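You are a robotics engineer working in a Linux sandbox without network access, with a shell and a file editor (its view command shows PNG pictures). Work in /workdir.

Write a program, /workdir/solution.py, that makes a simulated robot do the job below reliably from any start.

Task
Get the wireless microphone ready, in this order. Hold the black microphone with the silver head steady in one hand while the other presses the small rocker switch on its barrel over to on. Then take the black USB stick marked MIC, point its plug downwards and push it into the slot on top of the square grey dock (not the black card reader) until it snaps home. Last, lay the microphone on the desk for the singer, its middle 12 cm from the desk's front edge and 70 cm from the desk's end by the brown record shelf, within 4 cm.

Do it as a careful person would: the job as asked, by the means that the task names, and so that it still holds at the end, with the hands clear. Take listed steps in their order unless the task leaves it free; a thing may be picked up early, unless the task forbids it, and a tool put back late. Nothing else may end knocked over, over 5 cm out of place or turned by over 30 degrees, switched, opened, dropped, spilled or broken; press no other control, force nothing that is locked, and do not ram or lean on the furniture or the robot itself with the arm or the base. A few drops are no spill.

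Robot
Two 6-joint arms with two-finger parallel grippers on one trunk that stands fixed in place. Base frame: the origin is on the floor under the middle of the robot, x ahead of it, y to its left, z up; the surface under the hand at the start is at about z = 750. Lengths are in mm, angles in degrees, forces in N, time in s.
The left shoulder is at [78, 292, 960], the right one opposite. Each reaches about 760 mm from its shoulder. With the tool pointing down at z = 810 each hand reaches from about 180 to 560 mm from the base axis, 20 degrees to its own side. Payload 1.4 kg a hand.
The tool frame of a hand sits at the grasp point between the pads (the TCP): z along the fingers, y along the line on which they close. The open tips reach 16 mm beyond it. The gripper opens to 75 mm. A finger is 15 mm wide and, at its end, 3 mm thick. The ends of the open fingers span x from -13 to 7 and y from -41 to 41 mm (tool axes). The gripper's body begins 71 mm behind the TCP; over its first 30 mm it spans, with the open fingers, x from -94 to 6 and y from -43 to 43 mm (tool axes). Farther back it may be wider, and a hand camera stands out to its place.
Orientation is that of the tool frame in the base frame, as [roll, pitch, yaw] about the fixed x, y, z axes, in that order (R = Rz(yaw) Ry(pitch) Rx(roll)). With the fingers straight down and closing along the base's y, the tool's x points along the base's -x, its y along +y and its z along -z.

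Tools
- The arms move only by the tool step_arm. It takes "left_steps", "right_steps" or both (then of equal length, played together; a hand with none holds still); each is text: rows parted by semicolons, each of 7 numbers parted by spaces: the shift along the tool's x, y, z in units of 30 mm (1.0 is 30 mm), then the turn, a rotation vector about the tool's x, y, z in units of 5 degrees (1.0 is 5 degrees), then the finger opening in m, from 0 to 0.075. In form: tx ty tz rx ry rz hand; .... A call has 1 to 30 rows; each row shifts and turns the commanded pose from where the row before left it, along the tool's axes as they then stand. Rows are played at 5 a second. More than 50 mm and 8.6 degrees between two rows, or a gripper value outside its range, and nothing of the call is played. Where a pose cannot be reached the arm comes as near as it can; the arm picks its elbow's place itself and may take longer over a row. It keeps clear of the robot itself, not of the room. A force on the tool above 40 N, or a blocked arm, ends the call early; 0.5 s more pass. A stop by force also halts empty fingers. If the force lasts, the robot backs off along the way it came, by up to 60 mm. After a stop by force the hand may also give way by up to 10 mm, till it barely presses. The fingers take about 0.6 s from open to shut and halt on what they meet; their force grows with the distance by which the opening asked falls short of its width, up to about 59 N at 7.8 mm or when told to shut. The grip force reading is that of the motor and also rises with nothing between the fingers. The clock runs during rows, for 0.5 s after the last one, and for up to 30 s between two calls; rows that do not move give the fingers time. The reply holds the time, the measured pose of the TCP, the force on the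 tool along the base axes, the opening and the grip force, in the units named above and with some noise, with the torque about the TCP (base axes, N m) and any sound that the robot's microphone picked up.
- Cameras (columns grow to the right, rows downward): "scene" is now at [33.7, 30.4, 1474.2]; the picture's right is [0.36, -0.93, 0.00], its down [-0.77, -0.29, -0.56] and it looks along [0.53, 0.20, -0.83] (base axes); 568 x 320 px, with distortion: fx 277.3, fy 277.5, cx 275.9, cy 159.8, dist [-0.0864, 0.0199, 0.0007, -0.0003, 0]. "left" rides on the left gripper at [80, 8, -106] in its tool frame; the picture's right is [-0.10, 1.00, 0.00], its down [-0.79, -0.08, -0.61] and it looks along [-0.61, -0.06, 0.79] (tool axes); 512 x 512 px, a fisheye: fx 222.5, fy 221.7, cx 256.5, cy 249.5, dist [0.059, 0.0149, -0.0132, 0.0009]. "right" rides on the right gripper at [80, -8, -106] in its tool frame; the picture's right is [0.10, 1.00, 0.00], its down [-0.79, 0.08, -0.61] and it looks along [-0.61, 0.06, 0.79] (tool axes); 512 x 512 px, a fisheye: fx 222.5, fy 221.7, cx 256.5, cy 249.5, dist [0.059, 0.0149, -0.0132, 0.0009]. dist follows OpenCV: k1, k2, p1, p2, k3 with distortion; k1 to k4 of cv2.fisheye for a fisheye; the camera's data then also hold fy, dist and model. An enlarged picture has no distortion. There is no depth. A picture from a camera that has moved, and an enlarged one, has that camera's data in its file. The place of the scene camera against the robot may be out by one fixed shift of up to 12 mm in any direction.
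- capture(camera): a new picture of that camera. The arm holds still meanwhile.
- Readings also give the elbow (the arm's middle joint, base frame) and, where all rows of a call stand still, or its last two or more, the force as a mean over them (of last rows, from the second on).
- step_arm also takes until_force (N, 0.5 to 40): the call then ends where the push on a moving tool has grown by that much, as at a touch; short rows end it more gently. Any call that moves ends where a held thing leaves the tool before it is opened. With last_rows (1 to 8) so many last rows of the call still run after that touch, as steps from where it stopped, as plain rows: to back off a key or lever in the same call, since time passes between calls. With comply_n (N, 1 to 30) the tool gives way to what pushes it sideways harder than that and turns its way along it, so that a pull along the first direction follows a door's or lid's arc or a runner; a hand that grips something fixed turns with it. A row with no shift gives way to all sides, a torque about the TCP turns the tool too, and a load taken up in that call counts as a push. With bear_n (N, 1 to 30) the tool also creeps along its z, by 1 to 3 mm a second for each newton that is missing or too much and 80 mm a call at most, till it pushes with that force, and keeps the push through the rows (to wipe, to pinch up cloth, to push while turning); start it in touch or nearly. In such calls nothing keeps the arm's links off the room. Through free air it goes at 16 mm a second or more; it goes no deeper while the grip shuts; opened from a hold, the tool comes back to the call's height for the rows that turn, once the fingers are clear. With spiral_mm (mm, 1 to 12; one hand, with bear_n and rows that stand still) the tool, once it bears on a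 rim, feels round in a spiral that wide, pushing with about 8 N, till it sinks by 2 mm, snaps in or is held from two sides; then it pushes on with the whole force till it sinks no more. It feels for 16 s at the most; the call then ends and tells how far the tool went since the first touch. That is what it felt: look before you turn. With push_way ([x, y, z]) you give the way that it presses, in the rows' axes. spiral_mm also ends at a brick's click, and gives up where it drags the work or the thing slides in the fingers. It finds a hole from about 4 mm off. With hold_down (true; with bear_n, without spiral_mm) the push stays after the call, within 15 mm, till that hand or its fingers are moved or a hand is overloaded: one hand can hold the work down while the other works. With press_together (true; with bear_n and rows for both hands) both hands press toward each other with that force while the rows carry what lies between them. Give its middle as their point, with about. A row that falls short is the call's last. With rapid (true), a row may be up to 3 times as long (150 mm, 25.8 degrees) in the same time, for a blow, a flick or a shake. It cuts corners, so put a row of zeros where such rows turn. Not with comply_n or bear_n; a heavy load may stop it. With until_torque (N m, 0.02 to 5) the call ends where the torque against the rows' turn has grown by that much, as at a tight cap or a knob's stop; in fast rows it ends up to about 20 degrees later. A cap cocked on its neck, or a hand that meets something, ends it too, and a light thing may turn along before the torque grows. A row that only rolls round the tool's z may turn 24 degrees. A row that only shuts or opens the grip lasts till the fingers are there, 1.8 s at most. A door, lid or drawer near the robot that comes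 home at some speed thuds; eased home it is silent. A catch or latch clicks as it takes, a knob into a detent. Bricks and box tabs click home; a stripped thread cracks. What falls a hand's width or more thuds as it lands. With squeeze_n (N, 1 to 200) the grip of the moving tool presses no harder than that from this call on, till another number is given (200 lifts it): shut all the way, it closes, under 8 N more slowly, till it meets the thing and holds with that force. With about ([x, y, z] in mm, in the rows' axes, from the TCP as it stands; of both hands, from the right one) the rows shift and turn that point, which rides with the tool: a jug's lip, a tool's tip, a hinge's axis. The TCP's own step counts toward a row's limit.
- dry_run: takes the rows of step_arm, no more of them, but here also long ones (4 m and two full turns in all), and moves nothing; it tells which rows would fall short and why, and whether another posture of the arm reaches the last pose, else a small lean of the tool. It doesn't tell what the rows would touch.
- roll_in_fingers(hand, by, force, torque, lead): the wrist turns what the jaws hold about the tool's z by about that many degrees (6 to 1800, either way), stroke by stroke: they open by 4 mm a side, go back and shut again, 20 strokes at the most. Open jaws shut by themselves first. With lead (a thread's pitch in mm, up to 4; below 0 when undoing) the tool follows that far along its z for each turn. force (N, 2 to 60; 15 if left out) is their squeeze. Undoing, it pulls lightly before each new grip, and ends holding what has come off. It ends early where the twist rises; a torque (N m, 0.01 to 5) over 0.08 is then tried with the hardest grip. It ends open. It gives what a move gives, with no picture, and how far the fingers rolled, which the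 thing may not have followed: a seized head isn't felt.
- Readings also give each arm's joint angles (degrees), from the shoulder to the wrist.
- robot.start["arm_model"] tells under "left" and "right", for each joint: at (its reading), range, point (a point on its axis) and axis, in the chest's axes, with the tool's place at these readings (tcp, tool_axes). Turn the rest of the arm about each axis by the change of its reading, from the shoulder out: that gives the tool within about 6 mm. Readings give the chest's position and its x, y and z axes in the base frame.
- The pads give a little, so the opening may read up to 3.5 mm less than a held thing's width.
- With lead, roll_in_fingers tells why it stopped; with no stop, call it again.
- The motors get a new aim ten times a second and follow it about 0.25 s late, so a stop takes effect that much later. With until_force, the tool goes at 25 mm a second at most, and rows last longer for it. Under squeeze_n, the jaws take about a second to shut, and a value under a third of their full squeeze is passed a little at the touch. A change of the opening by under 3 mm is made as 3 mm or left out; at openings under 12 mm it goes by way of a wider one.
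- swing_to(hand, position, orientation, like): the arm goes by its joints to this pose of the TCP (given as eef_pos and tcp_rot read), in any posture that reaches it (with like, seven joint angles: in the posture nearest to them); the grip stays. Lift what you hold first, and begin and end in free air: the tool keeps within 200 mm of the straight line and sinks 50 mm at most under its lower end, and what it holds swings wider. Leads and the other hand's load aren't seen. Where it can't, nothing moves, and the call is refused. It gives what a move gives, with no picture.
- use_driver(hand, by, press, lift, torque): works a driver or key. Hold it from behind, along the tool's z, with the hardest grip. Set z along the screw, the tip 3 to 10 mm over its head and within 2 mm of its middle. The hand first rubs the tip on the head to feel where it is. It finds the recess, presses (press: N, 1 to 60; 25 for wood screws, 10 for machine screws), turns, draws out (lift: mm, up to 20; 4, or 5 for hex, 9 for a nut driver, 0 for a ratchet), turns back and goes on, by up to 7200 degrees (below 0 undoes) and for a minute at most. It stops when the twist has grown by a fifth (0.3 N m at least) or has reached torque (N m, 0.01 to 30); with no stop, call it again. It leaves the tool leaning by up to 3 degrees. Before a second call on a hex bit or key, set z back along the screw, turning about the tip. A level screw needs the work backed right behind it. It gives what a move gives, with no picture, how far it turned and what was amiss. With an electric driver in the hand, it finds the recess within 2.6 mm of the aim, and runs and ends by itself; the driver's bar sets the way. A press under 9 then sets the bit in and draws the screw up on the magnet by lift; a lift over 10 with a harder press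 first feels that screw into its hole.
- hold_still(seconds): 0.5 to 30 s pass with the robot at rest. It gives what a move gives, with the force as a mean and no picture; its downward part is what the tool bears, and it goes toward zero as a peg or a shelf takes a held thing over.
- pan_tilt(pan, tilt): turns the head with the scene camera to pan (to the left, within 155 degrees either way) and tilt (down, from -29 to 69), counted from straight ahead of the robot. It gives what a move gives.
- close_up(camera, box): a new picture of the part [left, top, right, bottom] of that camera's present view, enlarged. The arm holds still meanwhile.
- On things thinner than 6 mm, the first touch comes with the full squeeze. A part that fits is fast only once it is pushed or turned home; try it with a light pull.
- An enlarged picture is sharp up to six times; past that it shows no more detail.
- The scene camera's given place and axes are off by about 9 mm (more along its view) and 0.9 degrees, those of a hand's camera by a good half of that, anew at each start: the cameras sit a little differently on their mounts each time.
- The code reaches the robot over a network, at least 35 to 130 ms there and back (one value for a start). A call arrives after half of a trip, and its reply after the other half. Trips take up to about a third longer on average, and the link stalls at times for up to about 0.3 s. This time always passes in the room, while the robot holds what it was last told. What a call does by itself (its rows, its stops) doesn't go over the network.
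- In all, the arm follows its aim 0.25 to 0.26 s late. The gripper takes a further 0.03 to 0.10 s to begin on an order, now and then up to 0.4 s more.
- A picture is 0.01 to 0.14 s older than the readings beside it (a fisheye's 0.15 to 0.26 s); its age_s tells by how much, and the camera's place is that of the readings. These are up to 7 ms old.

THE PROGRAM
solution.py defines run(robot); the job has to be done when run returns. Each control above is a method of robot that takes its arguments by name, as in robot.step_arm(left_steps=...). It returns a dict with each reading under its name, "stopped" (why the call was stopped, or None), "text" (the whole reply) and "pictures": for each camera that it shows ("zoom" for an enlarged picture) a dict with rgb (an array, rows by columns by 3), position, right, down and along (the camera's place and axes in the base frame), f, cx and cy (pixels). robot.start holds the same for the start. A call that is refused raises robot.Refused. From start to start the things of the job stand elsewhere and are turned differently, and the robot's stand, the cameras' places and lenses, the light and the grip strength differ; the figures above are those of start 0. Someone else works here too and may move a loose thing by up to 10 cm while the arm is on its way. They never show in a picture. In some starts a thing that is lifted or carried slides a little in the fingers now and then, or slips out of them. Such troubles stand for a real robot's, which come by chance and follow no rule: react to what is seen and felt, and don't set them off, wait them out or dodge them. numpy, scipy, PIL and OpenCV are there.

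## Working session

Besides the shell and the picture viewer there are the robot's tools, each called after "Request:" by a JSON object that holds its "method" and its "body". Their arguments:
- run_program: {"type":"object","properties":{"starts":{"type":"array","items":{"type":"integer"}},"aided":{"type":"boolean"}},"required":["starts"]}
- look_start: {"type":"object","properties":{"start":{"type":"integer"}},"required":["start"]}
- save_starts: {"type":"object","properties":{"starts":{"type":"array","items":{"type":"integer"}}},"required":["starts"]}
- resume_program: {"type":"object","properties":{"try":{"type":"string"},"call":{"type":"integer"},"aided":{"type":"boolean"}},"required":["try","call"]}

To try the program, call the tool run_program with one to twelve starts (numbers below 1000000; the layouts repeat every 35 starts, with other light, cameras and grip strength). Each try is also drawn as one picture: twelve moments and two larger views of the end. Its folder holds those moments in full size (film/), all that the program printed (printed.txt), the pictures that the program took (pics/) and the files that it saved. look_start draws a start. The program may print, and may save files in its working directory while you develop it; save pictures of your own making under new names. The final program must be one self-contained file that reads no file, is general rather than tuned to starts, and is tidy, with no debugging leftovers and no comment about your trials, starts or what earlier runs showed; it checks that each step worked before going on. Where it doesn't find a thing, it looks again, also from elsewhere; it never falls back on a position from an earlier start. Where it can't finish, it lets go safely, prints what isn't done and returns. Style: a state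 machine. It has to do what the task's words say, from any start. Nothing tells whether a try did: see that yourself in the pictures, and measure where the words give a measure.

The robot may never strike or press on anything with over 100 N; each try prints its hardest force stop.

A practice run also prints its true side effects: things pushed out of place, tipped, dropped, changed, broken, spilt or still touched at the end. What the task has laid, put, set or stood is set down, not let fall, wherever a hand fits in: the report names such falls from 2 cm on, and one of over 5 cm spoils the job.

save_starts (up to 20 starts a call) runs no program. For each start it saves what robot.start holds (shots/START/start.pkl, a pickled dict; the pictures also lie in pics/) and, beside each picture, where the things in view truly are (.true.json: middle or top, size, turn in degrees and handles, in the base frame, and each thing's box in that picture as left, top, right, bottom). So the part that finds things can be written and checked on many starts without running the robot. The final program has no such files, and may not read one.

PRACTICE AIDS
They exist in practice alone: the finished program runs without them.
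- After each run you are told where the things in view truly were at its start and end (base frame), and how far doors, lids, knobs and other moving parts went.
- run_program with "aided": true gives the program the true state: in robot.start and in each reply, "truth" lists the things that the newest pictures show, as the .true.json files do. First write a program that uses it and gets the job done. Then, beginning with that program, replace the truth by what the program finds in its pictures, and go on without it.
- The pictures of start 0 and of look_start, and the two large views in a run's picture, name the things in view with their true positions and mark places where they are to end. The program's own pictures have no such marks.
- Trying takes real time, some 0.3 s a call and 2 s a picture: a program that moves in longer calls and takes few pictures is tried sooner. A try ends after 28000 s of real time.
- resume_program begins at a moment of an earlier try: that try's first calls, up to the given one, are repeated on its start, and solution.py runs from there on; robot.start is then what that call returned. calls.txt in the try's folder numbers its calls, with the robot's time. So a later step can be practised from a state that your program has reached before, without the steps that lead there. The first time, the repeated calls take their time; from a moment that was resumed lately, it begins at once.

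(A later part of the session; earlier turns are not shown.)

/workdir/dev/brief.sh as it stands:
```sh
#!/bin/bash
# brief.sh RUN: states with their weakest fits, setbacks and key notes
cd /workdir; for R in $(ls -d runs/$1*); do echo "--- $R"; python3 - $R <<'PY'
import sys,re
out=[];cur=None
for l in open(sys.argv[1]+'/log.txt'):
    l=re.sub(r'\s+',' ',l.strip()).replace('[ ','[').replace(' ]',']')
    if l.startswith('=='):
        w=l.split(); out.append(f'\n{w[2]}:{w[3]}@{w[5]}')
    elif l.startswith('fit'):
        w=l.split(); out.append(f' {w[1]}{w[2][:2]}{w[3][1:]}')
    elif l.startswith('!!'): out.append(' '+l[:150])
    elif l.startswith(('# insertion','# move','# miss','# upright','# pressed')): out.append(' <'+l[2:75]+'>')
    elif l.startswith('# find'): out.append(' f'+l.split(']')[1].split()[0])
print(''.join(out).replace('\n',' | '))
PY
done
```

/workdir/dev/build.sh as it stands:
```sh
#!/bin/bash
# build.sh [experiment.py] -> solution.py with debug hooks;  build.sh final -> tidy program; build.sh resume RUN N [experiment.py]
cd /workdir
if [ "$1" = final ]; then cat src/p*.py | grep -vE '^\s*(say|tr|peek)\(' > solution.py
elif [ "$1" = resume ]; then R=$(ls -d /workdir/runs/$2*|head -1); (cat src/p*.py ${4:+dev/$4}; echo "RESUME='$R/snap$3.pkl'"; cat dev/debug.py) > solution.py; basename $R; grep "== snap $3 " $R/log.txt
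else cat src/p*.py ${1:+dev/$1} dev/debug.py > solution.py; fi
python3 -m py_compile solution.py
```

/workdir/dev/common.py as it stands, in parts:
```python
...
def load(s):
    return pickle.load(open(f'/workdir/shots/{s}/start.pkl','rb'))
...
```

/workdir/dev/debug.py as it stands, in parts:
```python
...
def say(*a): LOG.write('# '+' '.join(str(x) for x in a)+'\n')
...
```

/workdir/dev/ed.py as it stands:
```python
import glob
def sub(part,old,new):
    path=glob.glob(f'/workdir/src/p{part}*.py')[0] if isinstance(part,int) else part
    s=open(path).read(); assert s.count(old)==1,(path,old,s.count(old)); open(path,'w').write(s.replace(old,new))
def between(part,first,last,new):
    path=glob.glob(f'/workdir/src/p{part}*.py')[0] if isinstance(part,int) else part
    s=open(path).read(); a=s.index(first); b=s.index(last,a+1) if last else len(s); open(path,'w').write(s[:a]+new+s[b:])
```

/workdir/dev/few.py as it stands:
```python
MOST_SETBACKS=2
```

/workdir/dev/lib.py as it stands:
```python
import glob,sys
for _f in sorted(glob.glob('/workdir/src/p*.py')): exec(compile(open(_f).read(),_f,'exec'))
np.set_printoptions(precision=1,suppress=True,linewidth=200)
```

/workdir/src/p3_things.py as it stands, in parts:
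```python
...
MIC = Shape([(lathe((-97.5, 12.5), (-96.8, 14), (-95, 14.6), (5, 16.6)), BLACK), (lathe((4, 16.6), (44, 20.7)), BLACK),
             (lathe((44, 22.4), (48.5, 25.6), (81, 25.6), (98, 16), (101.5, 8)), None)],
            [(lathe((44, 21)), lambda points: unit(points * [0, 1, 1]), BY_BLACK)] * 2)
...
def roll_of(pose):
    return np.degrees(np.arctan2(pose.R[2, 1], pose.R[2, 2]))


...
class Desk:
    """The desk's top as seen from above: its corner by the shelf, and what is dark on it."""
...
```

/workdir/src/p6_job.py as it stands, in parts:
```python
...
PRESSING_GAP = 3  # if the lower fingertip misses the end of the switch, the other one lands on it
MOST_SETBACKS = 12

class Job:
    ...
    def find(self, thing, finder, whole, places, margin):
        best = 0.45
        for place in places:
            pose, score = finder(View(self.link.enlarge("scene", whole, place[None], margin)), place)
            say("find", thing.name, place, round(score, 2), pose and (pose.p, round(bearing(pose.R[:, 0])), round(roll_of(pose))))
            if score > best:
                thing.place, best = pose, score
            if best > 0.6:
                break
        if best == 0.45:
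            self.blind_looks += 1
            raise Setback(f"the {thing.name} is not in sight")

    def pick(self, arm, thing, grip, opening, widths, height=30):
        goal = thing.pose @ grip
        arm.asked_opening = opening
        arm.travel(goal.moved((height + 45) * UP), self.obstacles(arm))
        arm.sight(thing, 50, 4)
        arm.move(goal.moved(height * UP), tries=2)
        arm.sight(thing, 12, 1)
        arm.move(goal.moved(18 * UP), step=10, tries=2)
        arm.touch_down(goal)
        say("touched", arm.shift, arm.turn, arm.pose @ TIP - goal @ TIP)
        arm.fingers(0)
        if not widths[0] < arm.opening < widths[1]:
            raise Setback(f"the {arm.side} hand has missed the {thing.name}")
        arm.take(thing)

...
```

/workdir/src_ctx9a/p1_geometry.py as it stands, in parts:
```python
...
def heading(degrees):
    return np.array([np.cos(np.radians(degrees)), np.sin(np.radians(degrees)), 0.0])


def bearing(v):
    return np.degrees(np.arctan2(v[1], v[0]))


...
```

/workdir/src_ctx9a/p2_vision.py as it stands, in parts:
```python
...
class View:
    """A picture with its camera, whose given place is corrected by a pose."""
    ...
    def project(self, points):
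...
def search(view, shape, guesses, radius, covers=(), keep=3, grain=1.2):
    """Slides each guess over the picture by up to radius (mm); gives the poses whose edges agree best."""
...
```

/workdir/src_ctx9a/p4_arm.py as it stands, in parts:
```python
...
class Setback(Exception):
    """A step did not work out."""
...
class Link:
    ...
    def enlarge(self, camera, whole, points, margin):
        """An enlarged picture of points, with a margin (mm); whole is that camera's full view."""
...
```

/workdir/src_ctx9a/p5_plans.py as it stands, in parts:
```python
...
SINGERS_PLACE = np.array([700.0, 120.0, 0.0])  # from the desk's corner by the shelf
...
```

View /workdir/dev/v.png

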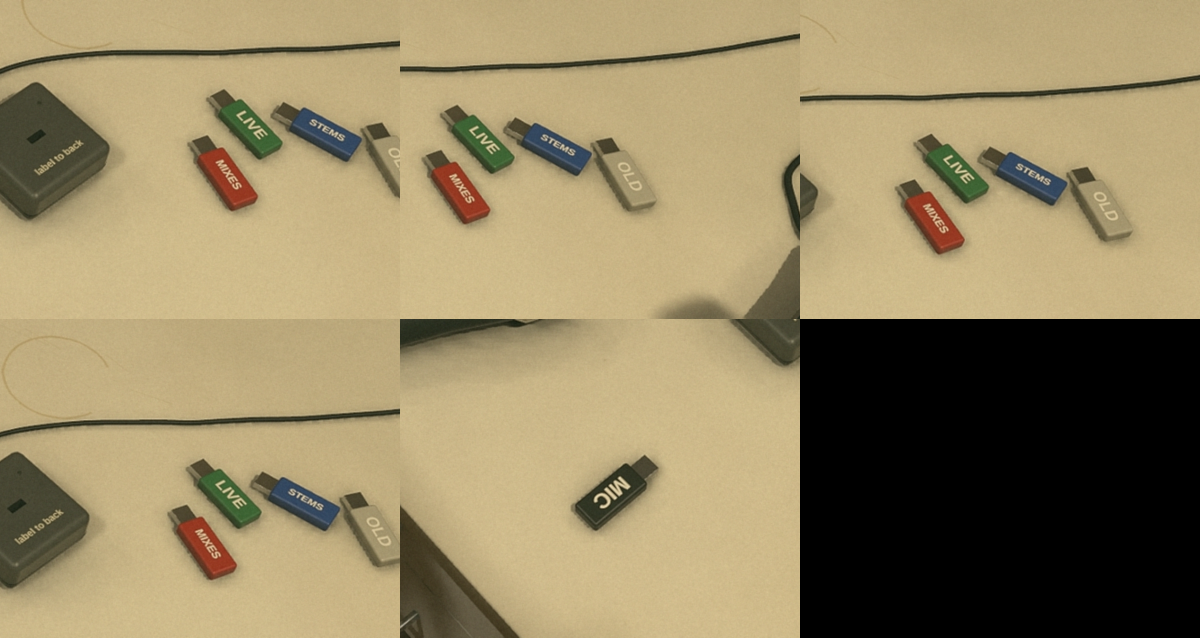

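```bash
cd /workdir/dev && cat > /tmp/ed1.py <<'EOF'
from ed import *
between(6,'        best = 0.45\n','    def pick(','''        best = LEAST_LIKENESS
        for place in places:
            pose, score = finder(View(self.link.enlarge("scene", whole, place[None], margin)), place)
            say("find", thing.name, place, round(score, 2), pose and (pose.p, round(bearing(pose.R[:, 0])), round(roll_of(pose))))
            if score > best:
                thing.place, best = pose, score
            if best > 0.74:
                break
        if best == LEAST_LIKENESS:
            self.blind_looks += 1
            raise Setback(f"the {thing.name} is not in sight")

''')
sub(6,'MOST_SETBACKS = 12','LEAST_LIKENESS = 0.64\nMOST_SETBACKS = 12')
EOF
PYTHONPATH=. python3 /tmp/ed1.py; cat common.py; cat > t41.py <<'EOF'
from lib import *
from common import load,truth
import json
E=[]
for s in range(35):
    st=load(s); v=View(st['pictures']['scene'])
    T=json.load(open(glob.glob(f'/workdir/shots/{s}/pics/*scene.true.json')[0]))
    T=T if isinstance(T,list) else T.get('things',T)
    t={x['name']:x for x in T}
    if 'microphone receiver' not in t or 'wireless microphone' not in t: continue
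    r=t['microphone receiver']; b=r['box']; uv=np.array([(b[0]+b[2])/2,(b[1]+b[3])/2])
    from scipy.optimize import least_squares
    p=least_squares(lambda x:v.project(np.array([*x,754.]))-uv,r['centre'][:2]).x
    d=Desk(v); goal=d.corner@SINGERS_PLACE
    tg=np.array(t['wireless microphone']['centre'][:2])+(-157,-183)
    e=(goal[:2]-p)-(tg-np.array(r['centre'][:2]))
    e=np.array([e@heading(-135)[:2],e@heading(-45)[:2]]); E.append(e)
    print(s,e,round(bearing(d.corner.R[:,0]),1),end=' | ')
E=np.array(E); print('\n',E.mean(0),E.std(0),np.hypot(*E.T).max())
EOF
python3 t41.py
```

```text
import pickle, json, numpy as np, cv2
def load(s):
    return pickle.load(open(f'/workdir/shots/{s}/start.pkl','rb'))
def truth(s):
    T={}
    for c in ('scene','left','right'):
        for t in json.load(open(f'/workdir/shots/{s}/pics/000_{c}.true.json'))['things']:
            T.setdefault(t['name'],t)
    return T
2 [550.9 462. ] -90.0 | 3 [549.7 468. ] -89.5 | 7 [511.5 466.3] -90.5 | 8 [542.  416.2] -89.0 | 9 [491.5 468.9] -89.5 | 13 [649.8 602.8] -128.5 | 15 [580.  472.1] -91.0 | 17 [566.9 489.6] -89.5 | 20 [517.5 448.2] -90.0 | 24 [577.8 491.1] -90.0 | 30 [746.5 535.4] -132.5 | 33 [-9.2 -0.6] -135.5 | 34 [562.9 482.8] -90.0 | 
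 [526.  446.4] [166.9 136. ] 918.6458276108169
```

```bash
cd /workdir/dev && cat > t41.py <<'EOF'
from lib import *
import re,json,pickle
seen=set()
for run in sorted(glob.glob('/workdir/runs/0[3-9]*/log.txt')):
    s=run.split('start')[1].split('/')[0]; txt=open(run).read()
    if s in seen or not txt.startswith('== snap 0 clear'): continue
    g=re.search(r'# goal \[(.*?)\]',txt)
    if not g: continue
    m=re.findall(r'# find MIC stick .*?\] (0\.[89]\d*) \(array\(\[(.*?)\]',txt[:g.start()])
    if not m: continue
    seen.add(s)
    e=np.array(g[1].split(),float)[:2]-np.array(m[-1][1].split(','),float)[:2]-(-45,-68)
    print(s,np.array([e@heading(-135)[:2],e@heading(-45)[:2]]),end=' | ')
print()
for run in sorted(glob.glob('/workdir/runs/005*')):
    T,R=pickle.load(open(run+'/log.pkl','rb'))
    if run.endswith('start1'): print(type(T),type(R),[ (list(r['pictures']),r.get('head pan, tilt')) for r in R if 'pictures' in r][:6], sorted(glob.glob(run+'/pics/*'))[-8:])
EOF
python3 t41.py
```

```text
0 [10.1  2.5] | 3 [-21.4   0.4] | 1 [-4.3  0.9] | 10 [-5.9  1.6] | 13 [-19.9  -1.1] | 5 [-5.6  1.6] | 27 [-1.4  4.4] | 
<class 'dict'> <class 'list'> [(['scene'], None), (['zoom'], None), (['zoom'], None), (['zoom'], None)] ['/workdir/runs/005_start1/pics/006_scene.json', '/workdir/runs/005_start1/pics/006_scene.png', '/workdir/runs/005_start1/pics/007_zoom.json', '/workdir/runs/005_start1/pics/007_zoom.png', '/workdir/runs/005_start1/pics/008_zoom.json', '/workdir/runs/005_start1/pics/008_zoom.png', '/workdir/runs/005_start1/pics/009_zoom.json', '/workdir/runs/005_start1/pics/009_zoom.png']
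```

```bash
cd /workdir && sed -i '/say("contact"/d' src/p6_job.py && echo "MOST_SETBACKS=4" > dev/few.py && dev/build.sh few.py
```

```text
(no output)
```

Request:
{"method": "run_program", "body": {"starts": [1,2,11,17,4,7], "aided": true}}

```text
start 1: the program ran to its end; ended at 356 s after 218 calls; force stops 0; side effects: none; picture: runs/055_start1/film.png
truly, at the start (base frame, mm): wireless microphone middle [593.0, 101.0, 772.0], turned -135.0 degrees; microphone switch middle [587.0, 124.0, 787.0], turned to -10.0 degrees (shut -10.0, open 10.0); usb dock middle [623.0, -89.0, 764.0], turned 133.0 degrees; desk front top [209.0, -350.0, 750.0], turned -135.0 degrees; pitch wheel middle [453.0, -403.0, 790.0], turned to -0.0 degrees (shut -40.0, open 40.0); modulation wheel middle [432.0, -425.0, 790.0], turned to -0.0 degrees (shut 0.0, open 80.0); volume slider middle [409.0, -447.0, 813.0], slid to 22.0 (shut 0.0, open 44.0); octave down button middle [496.0, -445.0, 807.0], slid to -0.0 (shut 0.0, open 2.0); first octave c key middle [393.0, -477.0, 799.0], turned to -0.0 degrees (shut 0.0, open 3.0); octave up button middle [475.0, -466.0, 807.0], slid to -0.0 (shut 0.0, open 2.0); midi keyboard power switch middle [453.0, -489.0, 808.0], turned to 10.0 degrees (shut -10.0, open 10.0); first octave d key middle [376.0, -497.0, 799.0], turned to -0.0 degrees (shut 0.0, open 3.0); first octave c sharp key middle [408.0, -508.0, 804.0], turned to -0.0 degrees (shut 0.0, open 3.0); first octave e key middle [357.0, -515.0, 799.0], turned to -0.0 degrees (shut 0.0, open 3.0); first octave d sharp key middle [388.0, -529.0, 804.0], turned to -0.0 degrees (shut 0.0, open 3.0); first octave f key middle [342.0, -528.0, 799.0],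 turned to -0.0 degrees (shut 0.0, open 3.0)
truly, at the end (base frame, mm): wireless microphone middle [453.0, -76.0, 772.0], turned -152.0 degrees; microphone switch middle [452.0, -52.0, 786.0], turned to 10.0 degrees (shut -10.0, open 10.0); usb dock middle [622.0, -87.0, 764.0], turned 133.0 degrees; desk front top [209.0, -350.0, 750.0], turned -135.0 degrees; first octave a key middle [308.0, -566.0, 799.0], turned to -0.0 degrees (shut 0.0, open 3.0); first octave b key middle [289.0, -584.0, 799.0], turned to -0.0 degrees (shut 0.0, open 3.0); first octave g key middle [326.0, -547.0, 799.0], turned to -0.0 degrees (shut 0.0, open 3.0); second octave c key middle [277.0, -598.0, 799.0], turned to -0.0 degrees (shut 0.0, open 3.0); first octave f key middle [342.0, -528.0, 799.0], turned to -0.0 degrees (shut 0.0, open 3.0); second octave d key middle [260.0, -618.0, 799.0], turned to -0.0 degrees (shut 0.0, open 3.0); first octave a sharp key middle [321.0, -599.0, 804.0], turned to -0.0 degrees (shut 0.0, open 3.0); first octave e key middle [357.0, -515.0, 799.0], turned to -0.0 degrees (shut 0.0, open 3.0); first octave g sharp key middle [340.0, -579.0, 804.0], turned to -0.0 degrees (shut 0.0, open 3.0); first octave f sharp key middle [359.0, -559.0, 804.0], turned to -0.0 degrees (shut 0.0, open 3.0); second octave c sharp key middle [292.0, -629.0, 804.0], turned to -0.0 degrees (shut 0.0, open 3.0); second octave e key middle [241.0, -636.0, 799.0], turned to -0.0 degrees (shut 0.0, open 3.0)
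truly, parts that move: microphone switch turns from -10 (shut) to 10 (open) degrees: -10 at the start, -10 to 10 on the way, 10 at the end; pitch wheel turns from -40 (shut) to 40 (open) degrees: -0 at the start, -0 to -0 on the way, -0 at the end; modulation wheel turns from 0 (shut) to 80 (open) degrees: -0 at the start, -0 to -0 on the way, -0 at the end; volume slider slides from 0 (shut) to 44 (open) mm: 22 at the start, 22 to 22 on the way, 22 at the end; octave down button slides from 0 (shut) to 2 (open) mm: -0 at the start, -0 to -0 on the way, -0 at the end; first octave c key turns from 0 (shut) to 3 (open) degrees: -0 at the start, -0 to -0 on the way, -0 at the end; octave up button slides from 0 (shut) to 2 (open) mm: -0 at the start, -0 to -0 on the way, -0 at the end; midi keyboard power switch turns from -10 (shut) to 10 (open) degrees: 10 at the start, 10 to 10 on the way, 10 at the end
take_mic: a move fell short: stopped in row 7 (left hand): the held thing left the tool; the commanded pose is now the measured one
done: switch the microphone on
done: plug the MIC stick into the dock
done: lay the microphone at the singer's place

start 2: the program ran to its end; ended at 324 s after 191 calls; force stops 0; side effects: stick blue was pushed out of place; stick green was pushed out of place; picture: runs/055_start2/film.png
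truly, at the start (base frame, mm): wireless microphone middle [522.0, 31.0, 772.0], turned -135.0 degrees; usb dock middle [673.0, -338.0, 766.0], turned 60.0 degrees; microphone receiver middle [410.0, -85.0, 754.0], turned -135.0 degrees; pitch wheel middle [382.0, -474.0, 790.0], turned to -0.0 degrees (shut -40.0, open 40.0); usb stick middle [545.0, -310.0, 754.0], turned -65.0 degrees
truly, at the end (base frame, mm): wireless microphone middle [384.0, -138.0, 772.0], turned -136.0 degrees; microphone switch middle [379.0, -115.0, 787.0], turned to 10.0 degrees (shut -10.0, open 10.0); usb dock middle [731.0, -347.0, 766.0], turned 88.0 degrees; desk front top [138.0, -421.0, 750.0], turned -135.0 degrees; volume slider middle [338.0, -518.0, 813.0], slid to 22.0 (shut 0.0, open 44.0); first octave d key middle [305.0, -568.0, 799.0], turned to -0.0 degrees (shut 0.0, open 3.0); first octave e key middle [286.0, -586.0, 799.0], turned to -0.0 degrees (shut 0.0, open 3.0); first octave c key middle [323.0, -548.0, 799.0], turned to -0.0 degrees (shut 0.0, open 3.0); first octave f key middle [272.0, -599.0, 799.0], turned to -0.0 degrees (shut 0.0, open 3.0); first octave g key middle [255.0, -618.0, 799.0], turned to -0.0 degrees (shut 0.0, open 3.0); first octave d sharp key middle [318.0, -600.0, 804.0], turned to -0.0 degrees (shut 0.0, open 3.0); first octave c sharp key middle [338.0, -579.0, 804.0], turned to -0.0 degrees (shut 0.0, open 3.0); first octave f sharp key middle [289.0, -630.0, 804.0], turned to -0.0 degrees (shut 0.0, open 3.0); first octave a key middle [237.0, -637.0, 799.0], turned to -0.0 degrees (shut 0.0, open 3.0); modulation wheel middle [361.0, -495.0, 790.0], turned to -0.0 degrees (shut 0.0, open 80.0); first octave g sharp key middle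 [270.0, -650.0, 804.0], turned to -0.0 degrees (shut 0.0, open 3.0)
truly, parts that move: pitch wheel turns from -40 (shut) to 40 (open) degrees: -0 at the start, -0 to -0 on the way, -0 at the end; volume slider slides from 0 (shut) to 44 (open) mm: 22 at the start, 22 to 22 on the way, 22 at the end; first octave d key turns from 0 (shut) to 3 (open) degrees: -0 at the start, -0 to -0 on the way, -0 at the end; first octave e key turns from 0 (shut) to 3 (open) degrees: -0 at the start, -0 to -0 on the way, -0 at the end; first octave c key turns from 0 (shut) to 3 (open) degrees: -0 at the start, -0 to -0 on the way, -0 at the end; first octave f key turns from 0 (shut) to 3 (open) degrees: -0 at the start, -0 to -0 on the way, -0 at the end; first octave g key turns from 0 (shut) to 3 (open) degrees: -0 at the start, -0 to -0 on the way, -0 at the end; first octave d sharp key turns from 0 (shut) to 3 (open) degrees: -0 at the start, -0 to -0 on the way, -0 at the end
enter_slot: the right hand does not see the dock where it should be
done: switch the microphone on
done: plug the MIC stick into the dock
done: lay the microphone at the singer's place

start 11: the program ran to its end; ended at 77 s after 53 calls; force stops 0; side effects: none; picture: runs/055_start11/film.png
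truly, at the start (base frame, mm): wireless microphone middle [487.0, 137.0, 772.0], turned -135.0 degrees; microphone switch middle [481.0, 159.0, 787.0], turned to -10.0 degrees (shut -10.0, open 10.0); usb dock middle [522.0, -14.0, 780.0], turned -130.0 degrees; pitch wheel middle [347.0, -368.0, 790.0], turned to -0.0 degrees (shut -40.0, open 40.0); octave down button middle [390.0, -409.0, 807.0], slid to -0.0 (shut 0.0, open 2.0); modulation wheel middle [326.0, -389.0, 790.0], turned to -0.0 degrees (shut 0.0, open 80.0); octave up button middle [369.0, -431.0, 807.0], slid to -0.0 (shut 0.0, open 2.0); volume slider middle [303.0, -412.0, 813.0], slid to 22.0 (shut 0.0, open 44.0); midi keyboard power switch middle [347.0, -454.0, 808.0], turned to 10.0 degrees (shut -10.0, open 10.0); usb stick middle [526.0, -316.0, 754.0], turned -73.0 degrees; usb stick middle [510.0, -204.0, 754.0], turned -65.0 degrees; first octave c key middle [287.0, -442.0, 799.0], turned to -0.0 degrees (shut 0.0, open 3.0); usb stick middle [546.0, -270.0, 754.0], turned -35.0 degrees; usb stick middle [550.0, -224.0, 754.0], turned -57.0 degrees; first octave c sharp key middle [302.0, -473.0, 804.0], turned to -0.0 degrees (shut 0.0, open 3.0); first octave d key middle [270.0, -462.0, 799.0], turned to -0.0 degrees (shut 0.0, open 3.0)
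truly, at the end (base frame, mm): wireless microphone middle [487.0, 137.0, 772.0], turned -135.0 degrees; microphone switch middle [481.0, 159.0, 787.0], turned to -10.0 degrees (shut -10.0, open 10.0); usb dock middle [522.0, -14.0, 780.0], turned -130.0 degrees; first octave f sharp key middle [253.0, -524.0, 804.0], turned to -0.0 degrees (shut 0.0, open 3.0); first octave g sharp key middle [234.0, -544.0, 804.0], turned to -0.0 degrees (shut 0.0, open 3.0); first octave f key middle [236.0, -493.0, 799.0], turned to -0.0 degrees (shut 0.0, open 3.0); first octave g key middle [220.0, -512.0, 799.0], turned to -0.0 degrees (shut 0.0, open 3.0); first octave d sharp key middle [282.0, -494.0, 804.0], turned to -0.0 degrees (shut 0.0, open 3.0); first octave e key middle [251.0, -480.0, 799.0], turned to -0.0 degrees (shut 0.0, open 3.0); first octave a key middle [202.0, -531.0, 799.0], turned to -0.0 degrees (shut 0.0, open 3.0); first octave a sharp key middle [215.0, -564.0, 804.0], turned to -0.0 degrees (shut 0.0, open 3.0); first octave d key middle [270.0, -462.0, 799.0], turned to -0.0 degrees (shut 0.0, open 3.0); first octave c sharp key middle [302.0, -473.0, 804.0], turned to -0.0 degrees (shut 0.0, open 3.0); first octave b key middle [183.0, -548.0, 799.0], turned to -0.0 degrees (shut 0.0, open 3.0); first octave c key middle [287.0, -442.0, 799.0], turned to -0.0 degrees (shut 0.0, open 3.0); volume slider middle [303.0, -412.0, 813.0], slid to 22.0 (shut 0.0, open 44.0)
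truly, parts that move: microphone switch turns from -10 (shut) to 10 (open) degrees: -10 at the start, -10 to -10 on the way, -10 at the end; pitch wheel turns from -40 (shut) to 40 (open) degrees: -0 at the start, -0 to -0 on the way, -0 at the end; octave down button slides from 0 (shut) to 2 (open) mm: -0 at the start, -0 to -0 on the way, -0 at the end; modulation wheel turns from 0 (shut) to 80 (open) degrees: -0 at the start, -0 to -0 on the way, -0 at the end; octave up button slides from 0 (shut) to 2 (open) mm: -0 at the start, -0 to -0 on the way, -0 at the end; volume slider slides from 0 (shut) to 44 (open) mm: 22 at the start, 22 to 22 on the way, 22 at the end; midi keyboard power switch turns from -10 (shut) to 10 (open) degrees: 10 at the start, 10 to 10 on the way, 10 at the end; first octave c key turns from 0 (shut) to 3 (open) degrees: -0 at the start, -0 to -0 on the way, -0 at the end
survey: the dock is not in sight
survey: the dock is not in sight
survey: the dock is not in sight
survey: the dock is not in sight
survey: the dock is not in sight
NOT done: switch the microphone on
NOT done: plug the MIC stick into the dock
NOT done: lay the microphone at the singer's place

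start 17: the program ran to its end; ended at 386 s after 234 calls; force stops 0; side effects: none; picture: runs/055_start17/film.png
truly, at the start (base frame, mm): wireless microphone middle [522.0, 101.0, 772.0], turned -135.0 degrees; usb dock middle [599.0, -108.0, 767.0], turned 18.0 degrees; microphone receiver middle [410.0, -14.0, 754.0], turned -135.0 degrees; pitch wheel middle [382.0, -403.0, 790.0], turned to -0.0 degrees (shut -40.0, open 40.0); volume slider middle [338.0, -447.0, 813.0], slid to 22.0 (shut 0.0, open 44.0); modulation wheel middle [361.0, -425.0, 790.0], turned to -0.0 degrees (shut 0.0, open 80.0); reader cord middle [563.0, -40.0, 760.0]; usb stick middle [545.0, -240.0, 754.0], turned -65.0 degrees; octave down button middle [425.0, -445.0, 807.0], slid to -0.0 (shut 0.0, open 2.0); first octave c key middle [322.0, -477.0, 799.0], turned to -0.0 degrees (shut 0.0, open 3.0); octave up button middle [405.0, -466.0, 807.0], slid to -0.0 (shut 0.0, open 2.0)
truly, at the end (base frame, mm): wireless microphone middle [374.0, -78.0, 772.0], turned -131.0 degrees; microphone switch middle [367.0, -56.0, 787.0], turned to 10.0 degrees (shut -10.0, open 10.0); usb dock middle [601.0, -103.0, 766.0], turned 22.0 degrees; first octave f key middle [272.0, -528.0, 799.0], turned to -0.0 degrees (shut 0.0, open 3.0); first octave g key middle [255.0, -547.0, 799.0], turned to -0.0 degrees (shut 0.0, open 3.0); first octave e key middle [286.0, -515.0, 799.0], turned to -0.0 degrees (shut 0.0, open 3.0); first octave a key middle [237.0, -566.0, 799.0], turned to -0.0 degrees (shut 0.0, open 3.0); first octave f sharp key middle [289.0, -559.0, 804.0], turned to -0.0 degrees (shut 0.0, open 3.0); first octave g sharp key middle [270.0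, -579.0, 804.0], turned to -0.0 degrees (shut 0.0, open 3.0); first octave d key middle [305.0, -497.0, 799.0], turned to -0.0 degrees (shut 0.0, open 3.0); first octave b key middle [219.0, -584.0, 799.0], turned to -0.0 degrees (shut 0.0, open 3.0); first octave d sharp key middle [318.0, -529.0, 804.0], turned to -0.0 degrees (shut 0.0, open 3.0); first octave a sharp key middle [251.0, -599.0, 804.0], turned to -0.0 degrees (shut 0.0, open 3.0); second octave c key middle [206.0, -598.0, 799.0], turned to -0.0 degrees (shut 0.0, open 3.0); volume slider middle [338.0, -447.0, 813.0], slid to 22.0 (shut 0.0, open 44.0); first octave c key middle [322.0, -477.0, 799.0], turned to -0.0 degrees (shut 0.0, open 3.0)
truly, parts that move: pitch wheel turns from -40 (shut) to 40 (open) degrees: -0 at the start, -0 to -0 on the way, -0 at the end; volume slider slides from 0 (shut) to 44 (open) mm: 22 at the start, 22 to 22 on the way, 22 at the end; modulation wheel turns from 0 (shut) to 80 (open) degrees: -0 at the start, -0 to -0 on the way, -0 at the end; octave down button slides from 0 (shut) to 2 (open) mm: -0 at the start, -0 to -0 on the way, -0 at the end; first octave c key turns from 0 (shut) to 3 (open) degrees: -0 at the start, -0 to -0 on the way, -0 at the end; octave up button slides from 0 (shut) to 2 (open) mm: -0 at the start, -0 to -0 on the way, -0 at the end; first octave f key turns from 0 (shut) to 3 (open) degrees: -0 at the start, -0 to -0 on the way, -0 at the end; first octave g key turns from 0 (shut) to 3 (open) degrees: -0 at the start, -0 to -0 on the way, -0 at the end
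done: switch the microphone on
done: plug the MIC stick into the dock
done: lay the microphone at the singer's place

start 4: the program ran to its end; ended at 312 s after 187 calls; force stops 0; side effects: none; picture: runs/055_start4/film.png
truly, at the start (base frame, mm): wireless microphone middle [557.0, 137.0, 772.0], turned -135.0 degrees; microphone switch middle [552.0, 159.0, 787.0], turned to -10.0 degrees (shut -10.0, open 10.0); usb dock middle [635.0, -47.0, 767.0], turned 106.0 degrees; desk front top [173.0, -315.0, 750.0], turned -135.0 degrees; pitch wheel middle [417.0, -368.0, 790.0], turned to -0.0 degrees (shut -40.0, open 40.0); modulation wheel middle [396.0, -389.0, 790.0], turned to -0.0 degrees (shut 0.0, open 80.0); volume slider middle [374.0, -412.0, 813.0], slid to 22.0 (shut 0.0, open 44.0); octave down button middle [461.0, -409.0, 807.0], slid to -0.0 (shut 0.0, open 2.0); octave up button middle [440.0, -431.0, 807.0], slid to -0.0 (shut 0.0, open 2.0); first octave c key middle [358.0, -442.0, 799.0], turned to -0.0 degrees (shut 0.0, open 3.0); midi keyboard power switch middle [418.0, -454.0, 808.0], turned to 10.0 degrees (shut -10.0, open 10.0); first octave d key middle [341.0, -462.0, 799.0], turned to -0.0 degrees (shut 0.0, open 3.0); first octave c sharp key middle [373.0, -473.0, 804.0], turned to -0.0 degrees (shut 0.0, open 3.0); first octave e key middle [322.0, -480.0, 799.0], turned to -0.0 degrees (shut 0.0, open 3.0); first octave d sharp key middle [353.0, -494.0, 804.0], turned to -0.0 degrees (shut 0.0, open 3.0); first octave f key middle [307.0, -493.0, 799.0], turned to -0.0 degrees (shut 0.0, open 3.0)
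truly, at the end (base frame, mm): wireless microphone middle [554.0, 136.0, 772.0], turned -134.0 degrees; usb dock middle [635.0, -47.0, 767.0], turned 106.0 degrees; desk front top [173.0, -315.0, 750.0], turned -135.0 degrees; first octave b key middle [254.0, -548.0, 799.0], turned to -0.0 degrees (shut 0.0, open 3.0); first octave a key middle [273.0, -531.0, 799.0], turned to -0.0 degrees (shut 0.0, open 3.0); second octave c key middle [242.0, -563.0, 799.0], turned to -0.0 degrees (shut 0.0, open 3.0); first octave g key middle [291.0, -512.0, 799.0], turned to -0.0 degrees (shut 0.0, open 3.0); first octave a sharp key middle [286.0, -564.0, 804.0], turned to -0.0 degrees (shut 0.0, open 3.0); second octave d key middle [224.0, -583.0, 799.0], turned to -0.0 degrees (shut 0.0, open 3.0); first octave g sharp key middle [305.0, -544.0, 804.0], turned to -0.0 degrees (shut 0.0, open 3.0); second octave c sharp key middle [257.0, -594.0, 804.0], turned to -0.0 degrees (shut 0.0, open 3.0); first octave f key middle [307.0, -493.0, 799.0], turned to -0.0 degrees (shut 0.0, open 3.0); first octave f sharp key middle [324.0, -524.0, 804.0], turned to -0.0 degrees (shut 0.0, open 3.0); second octave e key middle [205.0, -601.0, 799.0], turned to -0.0 degrees (shut 0.0, open 3.0); second octave d sharp key middle [237.0, -615.0, 804.0], turned to -0.0 degrees (shut 0.0, open 3.0); first octave e key middle [322.0, -480.0, 799.0], turned to -0.0 degrees (shut 0.0, open 3.0)
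truly, parts that move: microphone switch turns from -10 (shut) to 10 (open) degrees: -10 at the start, -10 to 10 on the way, 10 at the end; pitch wheel turns from -40 (shut) to 40 (open) degrees: -0 at the start, -0 to -0 on the way, -0 at the end; modulation wheel turns from 0 (shut) to 80 (open) degrees: -0 at the start, -0 to -0 on the way, -0 at the end; volume slider slides from 0 (shut) to 44 (open) mm: 22 at the start, 22 to 22 on the way, 22 at the end; octave down button slides from 0 (shut) to 2 (open) mm: -0 at the start, -0 to -0 on the way, -0 at the end; octave up button slides from 0 (shut) to 2 (open) mm: -0 at the start, -0 to -0 on the way, -0 at the end; first octave c key turns from 0 (shut) to 3 (open) degrees: -0 at the start, -0 to -0 on the way, -0 at the end; midi keyboard power switch turns from -10 (shut) to 10 (open) degrees: 10 at the start, 10 to 10 on the way, 10 at the end
enter_slot: the right arm cannot reach that far
survey: the dock is not in sight
survey: the dock is not in sight
survey: the dock is not in sight
survey: the dock is not in sight
done: switch the microphone on
NOT done: plug the MIC stick into the dock
NOT done: lay the microphone at the singer's place

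start 7: the program ran to its end; ended at 554 s after 306 calls; force stops 0; side effects: none; picture: runs/055_start7/film.png
truly, at the start (base frame, mm): wireless microphone middle [487.0, 66.0, 772.0], turned -135.0 degrees; usb dock middle [545.0, -115.0, 764.0], turned -157.0 degrees; microphone receiver middle [375.0, -49.0, 754.0], turned -135.0 degrees; usb stick middle [510.0, -275.0, 754.0], turned -65.0 degrees; pitch wheel middle [347.0, -438.0, 790.0], turned to -0.0 degrees (shut -40.0, open 40.0); card reader middle [587.0, -21.0, 763.0], turned -135.0 degrees; modulation wheel middle [326.0, -460.0, 790.0], turned to -0.0 degrees (shut 0.0, open 80.0); volume slider middle [303.0, -482.0, 813.0], slid to 22.0 (shut 0.0, open 44.0)
truly, at the end (base frame, mm): wireless microphone middle [490.0, 65.0, 772.0], turned -139.0 degrees; usb dock middle [545.0, -115.0, 764.0], turned -157.0 degrees; volume slider middle [303.0, -482.0, 813.0], slid to 22.0 (shut 0.0, open 44.0); first octave e key middle [251.0, -550.0, 799.0], turned to -0.0 degrees (shut 0.0, open 3.0); first octave d key middle [270.0, -532.0, 799.0], turned to -0.0 degrees (shut 0.0, open 3.0); first octave f key middle [236.0, -563.0, 799.0], turned to -0.0 degrees (shut 0.0, open 3.0); first octave c key middle [287.0, -513.0, 799.0], turned to -0.0 degrees (shut 0.0, open 3.0); first octave d sharp key middle [282.0, -564.0, 804.0], turned to -0.0 degrees (shut 0.0, open 3.0); first octave c sharp key middle [302.0, -544.0, 804.0], turned to -0.0 degrees (shut 0.0, open 3.0); first octave g key middle [220.0, -583.0, 799.0], turned to -0.0 degrees (shut 0.0, open 3.0); first octave f sharp key middle [253.0, -595.0, 804.0], turned to -0.0 degrees (shut 0.0, open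 3.0); first octave g sharp key middle [234.0, -615.0, 804.0], turned to -0.0 degrees (shut 0.0, open 3.0); first octave a key middle [202.0, -601.0, 799.0], turned to -0.0 degrees (shut 0.0, open 3.0); midi keyboard power switch middle [347.0, -525.0, 808.0], turned to 10.0 degrees (shut -10.0, open 10.0); first octave a sharp key middle [215.0, -634.0, 804.0], turned to -0.0 degrees (shut 0.0, open 3.0); first octave b key middle [183.0, -619.0, 799.0], turned to -0.0 degrees (shut 0.0, open 3.0)
truly, parts that move: pitch wheel turns from -40 (shut) to 40 (open) degrees: -0 at the start, -0 to -0 on the way, -0 at the end; modulation wheel turns from 0 (shut) to 80 (open) degrees: -0 at the start, -0 to -0 on the way, -0 at the end; volume slider slides from 0 (shut) to 44 (open) mm: 22 at the start, 22 to 22 on the way, 22 at the end; first octave e key turns from 0 (shut) to 3 (open) degrees: -0 at the start, -0 to -0 on the way, -0 at the end; first octave d key turns from 0 (shut) to 3 (open) degrees: -0 at the start, -0 to -0 on the way, -0 at the end; first octave f key turns from 0 (shut) to 3 (open) degrees: -0 at the start, -0 to -0 on the way, -0 at the end; first octave c key turns from 0 (shut) to 3 (open) degrees: -0 at the start, -0 to -0 on the way, -0 at the end; first octave d sharp key turns from 0 (shut) to 3 (open) degrees: -0 at the start, -0 to -0 on the way, -0 at the end
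take_mic: a move fell short: stopped in row 6 (left hand): the held thing left the tool; the commanded pose is now the measured one
hand_over: a move fell short: stopped in row 24 (right hand): the arm was blocked (arm near the robot's body); the commanded pose is now the measured one
hand_over: a move fell short: out of reach
hand_over: a move fell short: out of reach
hand_over: a move fell short: out of reach
done: switch the microphone on
NOT done: plug the MIC stick into the dock
NOT done: lay the microphone at the singer's place
```

```bash
cd /workdir; dev/brief.sh 055 | grep -v "^---" | sed -n '3,6p' | cut -c1-2500
```

```text
 | 0:clear_hands@0 | 1:survey@2 f0.82 f0.87 f0.93 | 2:gauge_cameras@8 0ot.00 1ot.95 | 3:take_mic@16 2mi.98 3mi.73 | 4:offer_mic@28 4mi.89 5mi.90 6of.94 7on.50 | 5:press_switch@36 8mi.89 9of.89 10on.42 11mi.87 12of.89 13on.36 <pressed (2.5, 2.4) true [465.0, 54.0, 794.0] tilt 91 roll 16 yaw -66 sw [> 14mi.93 15of.91 16on.47 | 6:press_switch@59 17mi.92 18of.86 19on.52 20mi.92 21of.90 22on.41 <pressed (1.2, 0.7) true [464.0, 54.0, 793.0] tilt 91 roll 15 yaw -66 sw [> 23mi.92 24of.54 25on.89 | 7:return_mic@79 | 8:survey@92 f0.86 f0.87 f0.94 | 9:take_stick@98 <insertion 12.703641996192786 90 55 room 3.4971085899811345> <move stick 15.05879783871068 left (array([-24.9, 21.4, 0.]), array([0. , > 26st.90 27st.92 | 10:survey@122 f0.87 f0.87 f0.59 f0.48 f0.94 | 11:take_stick@130 <insertion 12.713491323895184 90 55 room 19.477792514419342> 28st.97 29st.93 | 12:hand_over@142 30st.96 31ot.92 32ot.53 33ot.83 34ot.67 35ot.93 36ot.75 | 13:aim_stick@164 37st.49 38st.50 39do.89 40ot.91 41st.96 | 14:enter_slot@174 42st.99 43ot.91 44ot.92 45ot.88 46ot.87 47ot.93 | 15:straighten@192 48ot.87 <upright [-0.1 -0.7 -9.6]> | 16:push_home@198 | 17:leave_stick@200 | 18:survey@204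 f0.84 | 19:check_place@208 <miss [-160.4 -184.3 -0.]> | 20:take_mic@208 49mi.98 50mi.96 | 21:lay_mic@221 | 22:survey@230 f0.94 | 23:check_place@234 <miss [-6.7 -3.1 -0.]>
 | 0:clear_hands@0 | 1:survey@2 f0.92 f0.77 f0.93 | 2:gauge_cameras@8 0ot.00 1ot.81 | 3:take_mic@16 2mi.98 3mi.74 | 4:offer_mic@31 4mi.88 5mi.91 6of.80 7on.44 | 5:press_switch@39 8mi.89 9of.70 10on.43 11mi.88 12of.76 13on.51 <pressed (2.5, 2.4) true [447.0, -108.0, 799.0] tilt 84 roll -5 yaw -74 sw> 14mi.91 15of.67 16on.92 | 6:return_mic@59 | 7:survey@71 f0.91 f0.77 f0.93 | 8:take_stick@77 <insertion 2.133101574830942 0 55 room 16.53963620631737> 17st.88 18st.87 | 9:aim_stick@92 19st.96 20do.67 21ot.86 22st.96 | 10:enter_slot@103 23st.96 24ot.78 25ot.23 26ot.22 !! enter_slot: the right hand does not see the dock where it should be | 11:recover@112 | 12:survey@114 f0.82 | 13:aim_stick@118 27st.95 28do.67 29ot.86 30st.93 | 14:enter_slot@130 31st.94 32ot.69 33ot.61 34ot.61 35ot.62 36ot.63 37ot.62 38ot.62 39ot.60 40ot.60 | 15:straighten@147 41ot.80 <upright [0.3 -0.4 -9.8]> | 16:push_home@153 | 17:leave_stick@157 | 18:survey@161 f0.91 | 19:check_place@165 <miss [-154.9 -172. -0.]> | 20:take_mic@165 42mi.97 43mi.91 | 21:lay_mic@178 | 22:survey@187 f0.94 | 23:check_place@191 <miss [-5.8 4.6 -0.]>
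 | 0:clear_hands@0 | 1:survey@3 f0.86 f0.68 f0.36 f0.4 f0.36 f0.0 f0.94 | 2:gauge_cameras@13 0ot.00 1ot.96 | 3:take_mic@21 2mi.97 3mi.78 | 4:offer_mic@33 4mi.83 5mi.87 6of.83 7on.51 | 5:press_switch@41 8mi.89 9of.80 10on.45 11mi.84 12of.66 13on.55 <pressed (1.6, 1.3) true [434.0, 25.0, 818.0] tilt 78 roll 14 yaw -60 sw [> 14mi.91 15of.54 16on.87 | 6:return_mic@63 | 7:survey@74 f0.86 f0.68 f0.36 f0.38 f0.36 f0.0 f0.94 | 8:take_stick@84 <insertion 0.004643604303265825 0 55 room 1.90587229596613> <move stick 15.85312645336051 left (array([-8. , -3.9, 0.]), array([0. , 0> 17st.91 18st.94 | 9:survey@107 f0.85 f0.68 f0.37 f0.38 f0.37 f0.0 f0.95 | 10:take_stick@117 <insertion 7.313478924293419 0 55 room 16.53963620631737> 19st.89 20st.88 | 11:aim_stick@131 21st.98 22do.57 23ot.87 24st.94 | 12:enter_slot@141 !! enter_slot: the right arm cannot reach that far | 13:recover@141 | 14:survey@143 f0.25 f0.21 f0.28 f0.21 f0.19 !! survey: the dock is not in sight | 15:recover@151 | 16:survey@153 f0.25 f0.25 f0.35 f0.57 f0.42 !! survey: the dock is not in sight | 17:recover@161 | 18:survey@163 f0.35 f0.57 f0.0 f0.32 f0.0 !! survey: the dock is not in sight | 19:recover@171 | 20:survey@173 f0.3 f0.5 f0.39 f0.21 f0.31 !! survey: the dock is not in sight | 21:recover@181 | 22:give_up@183
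 | 0:clear_hands@0 | 1:survey@2 f0.85 f0.87 f0.95 | 2:gauge_cameras@8 0ot.00 1ot.81 | 3:take_mic@16 2mi.97 3mi.57 4mi.57 !! take_mic: a move fell short: stopped in row 6 (left hand): the held thing left the tool; the commanded pose is now the measured one | 4:recover@31 | 5:survey@34 f0.84 f0.87 f0.94 | 6:gauge_cameras@40 | 7:take_mic@40 5mi.98 6mi.79 | 8:offer_mic@52 7mi.96 8mi.95 9of.79 10on.50 | 9:press_switch@60 11mi.91 12of.73 13on.35 14mi.89 15of.78 16on.41 <pressed (2.5, 2.4) true [415.0, -10.0, 796.0] tilt 91 roll 3 yaw -71 sw [> 17mi.85 18of.85 19on.53 | 10:press_switch@81 20mi.89 21of.82 22on.39 23mi.88 24of.84 25on.42 <pressed (2.5, 2.4) true [415.0, -10.0, 789.0] tilt 100 roll 2 yaw -70 sw > 26mi.79 27of.90 28on.50 | 11:press_switch@104 29mi.82 30of.91 31on.46 32mi.80 33of.85 34on.38 <pressed (1.6, 1.3) true [417.0, -10.0, 790.0] tilt 101 roll 3 yaw -70 sw > 35mi.85 36of.54 37on.88 | 12:return_mic@123 | 13:survey@136 f0.86 f0.87 f0.95 | 14:take_stick@142 <insertion 20.0 -90 30 room 6.36088180451674> <move stick 16.396766268135664 left (array([-19.3, 29.7, 0.]), array([0. ,> 38st.89 39st.88 | 15:survey@166 f0.85 f0.87 f0.94 | 16:take_stick@172 <insertion 20.0 -90 30 room 17.97137545894822> 40st.89 41st.92 | 17:hand_over@183 42st.98 !! hand_over: a move fell short: stopped in row 24 (right hand): the arm was blocked (arm near the robot's body); the commanded pose is now the measur | 18:recover@188 | 19:survey@201 f0.85 f0.87 f0.94 | 20:take_stick@207 <insertion 20.0 -90 30 room 18.543848593969305> 43st.93 44st.96 | 21:hand_over@218 45st.98 !! hand_over: a move fell short: out of reach | 22:recover@223 | 23:survey@236 f0.84 f0.87 f0.95 | 24:take_stick@242 <insertion 20.0 -90 30 room 18.795583335032237> 46st.96 47st.95 | 25:hand_over@253 48st.97 !! hand_over: a move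 fell short: out of reach | 26:recover@258 | 27:survey@270 f0.84 f0.87 f0.94 | 28:take_stick@276 <insertion 20.0 -90 30 room 18.739790191588106> 49st.96 50st.96 | 29:hand_over@288 51st.98 !! hand_over: a move fell short: out of reach | 30:recover@293 | 31:give_up@306
```

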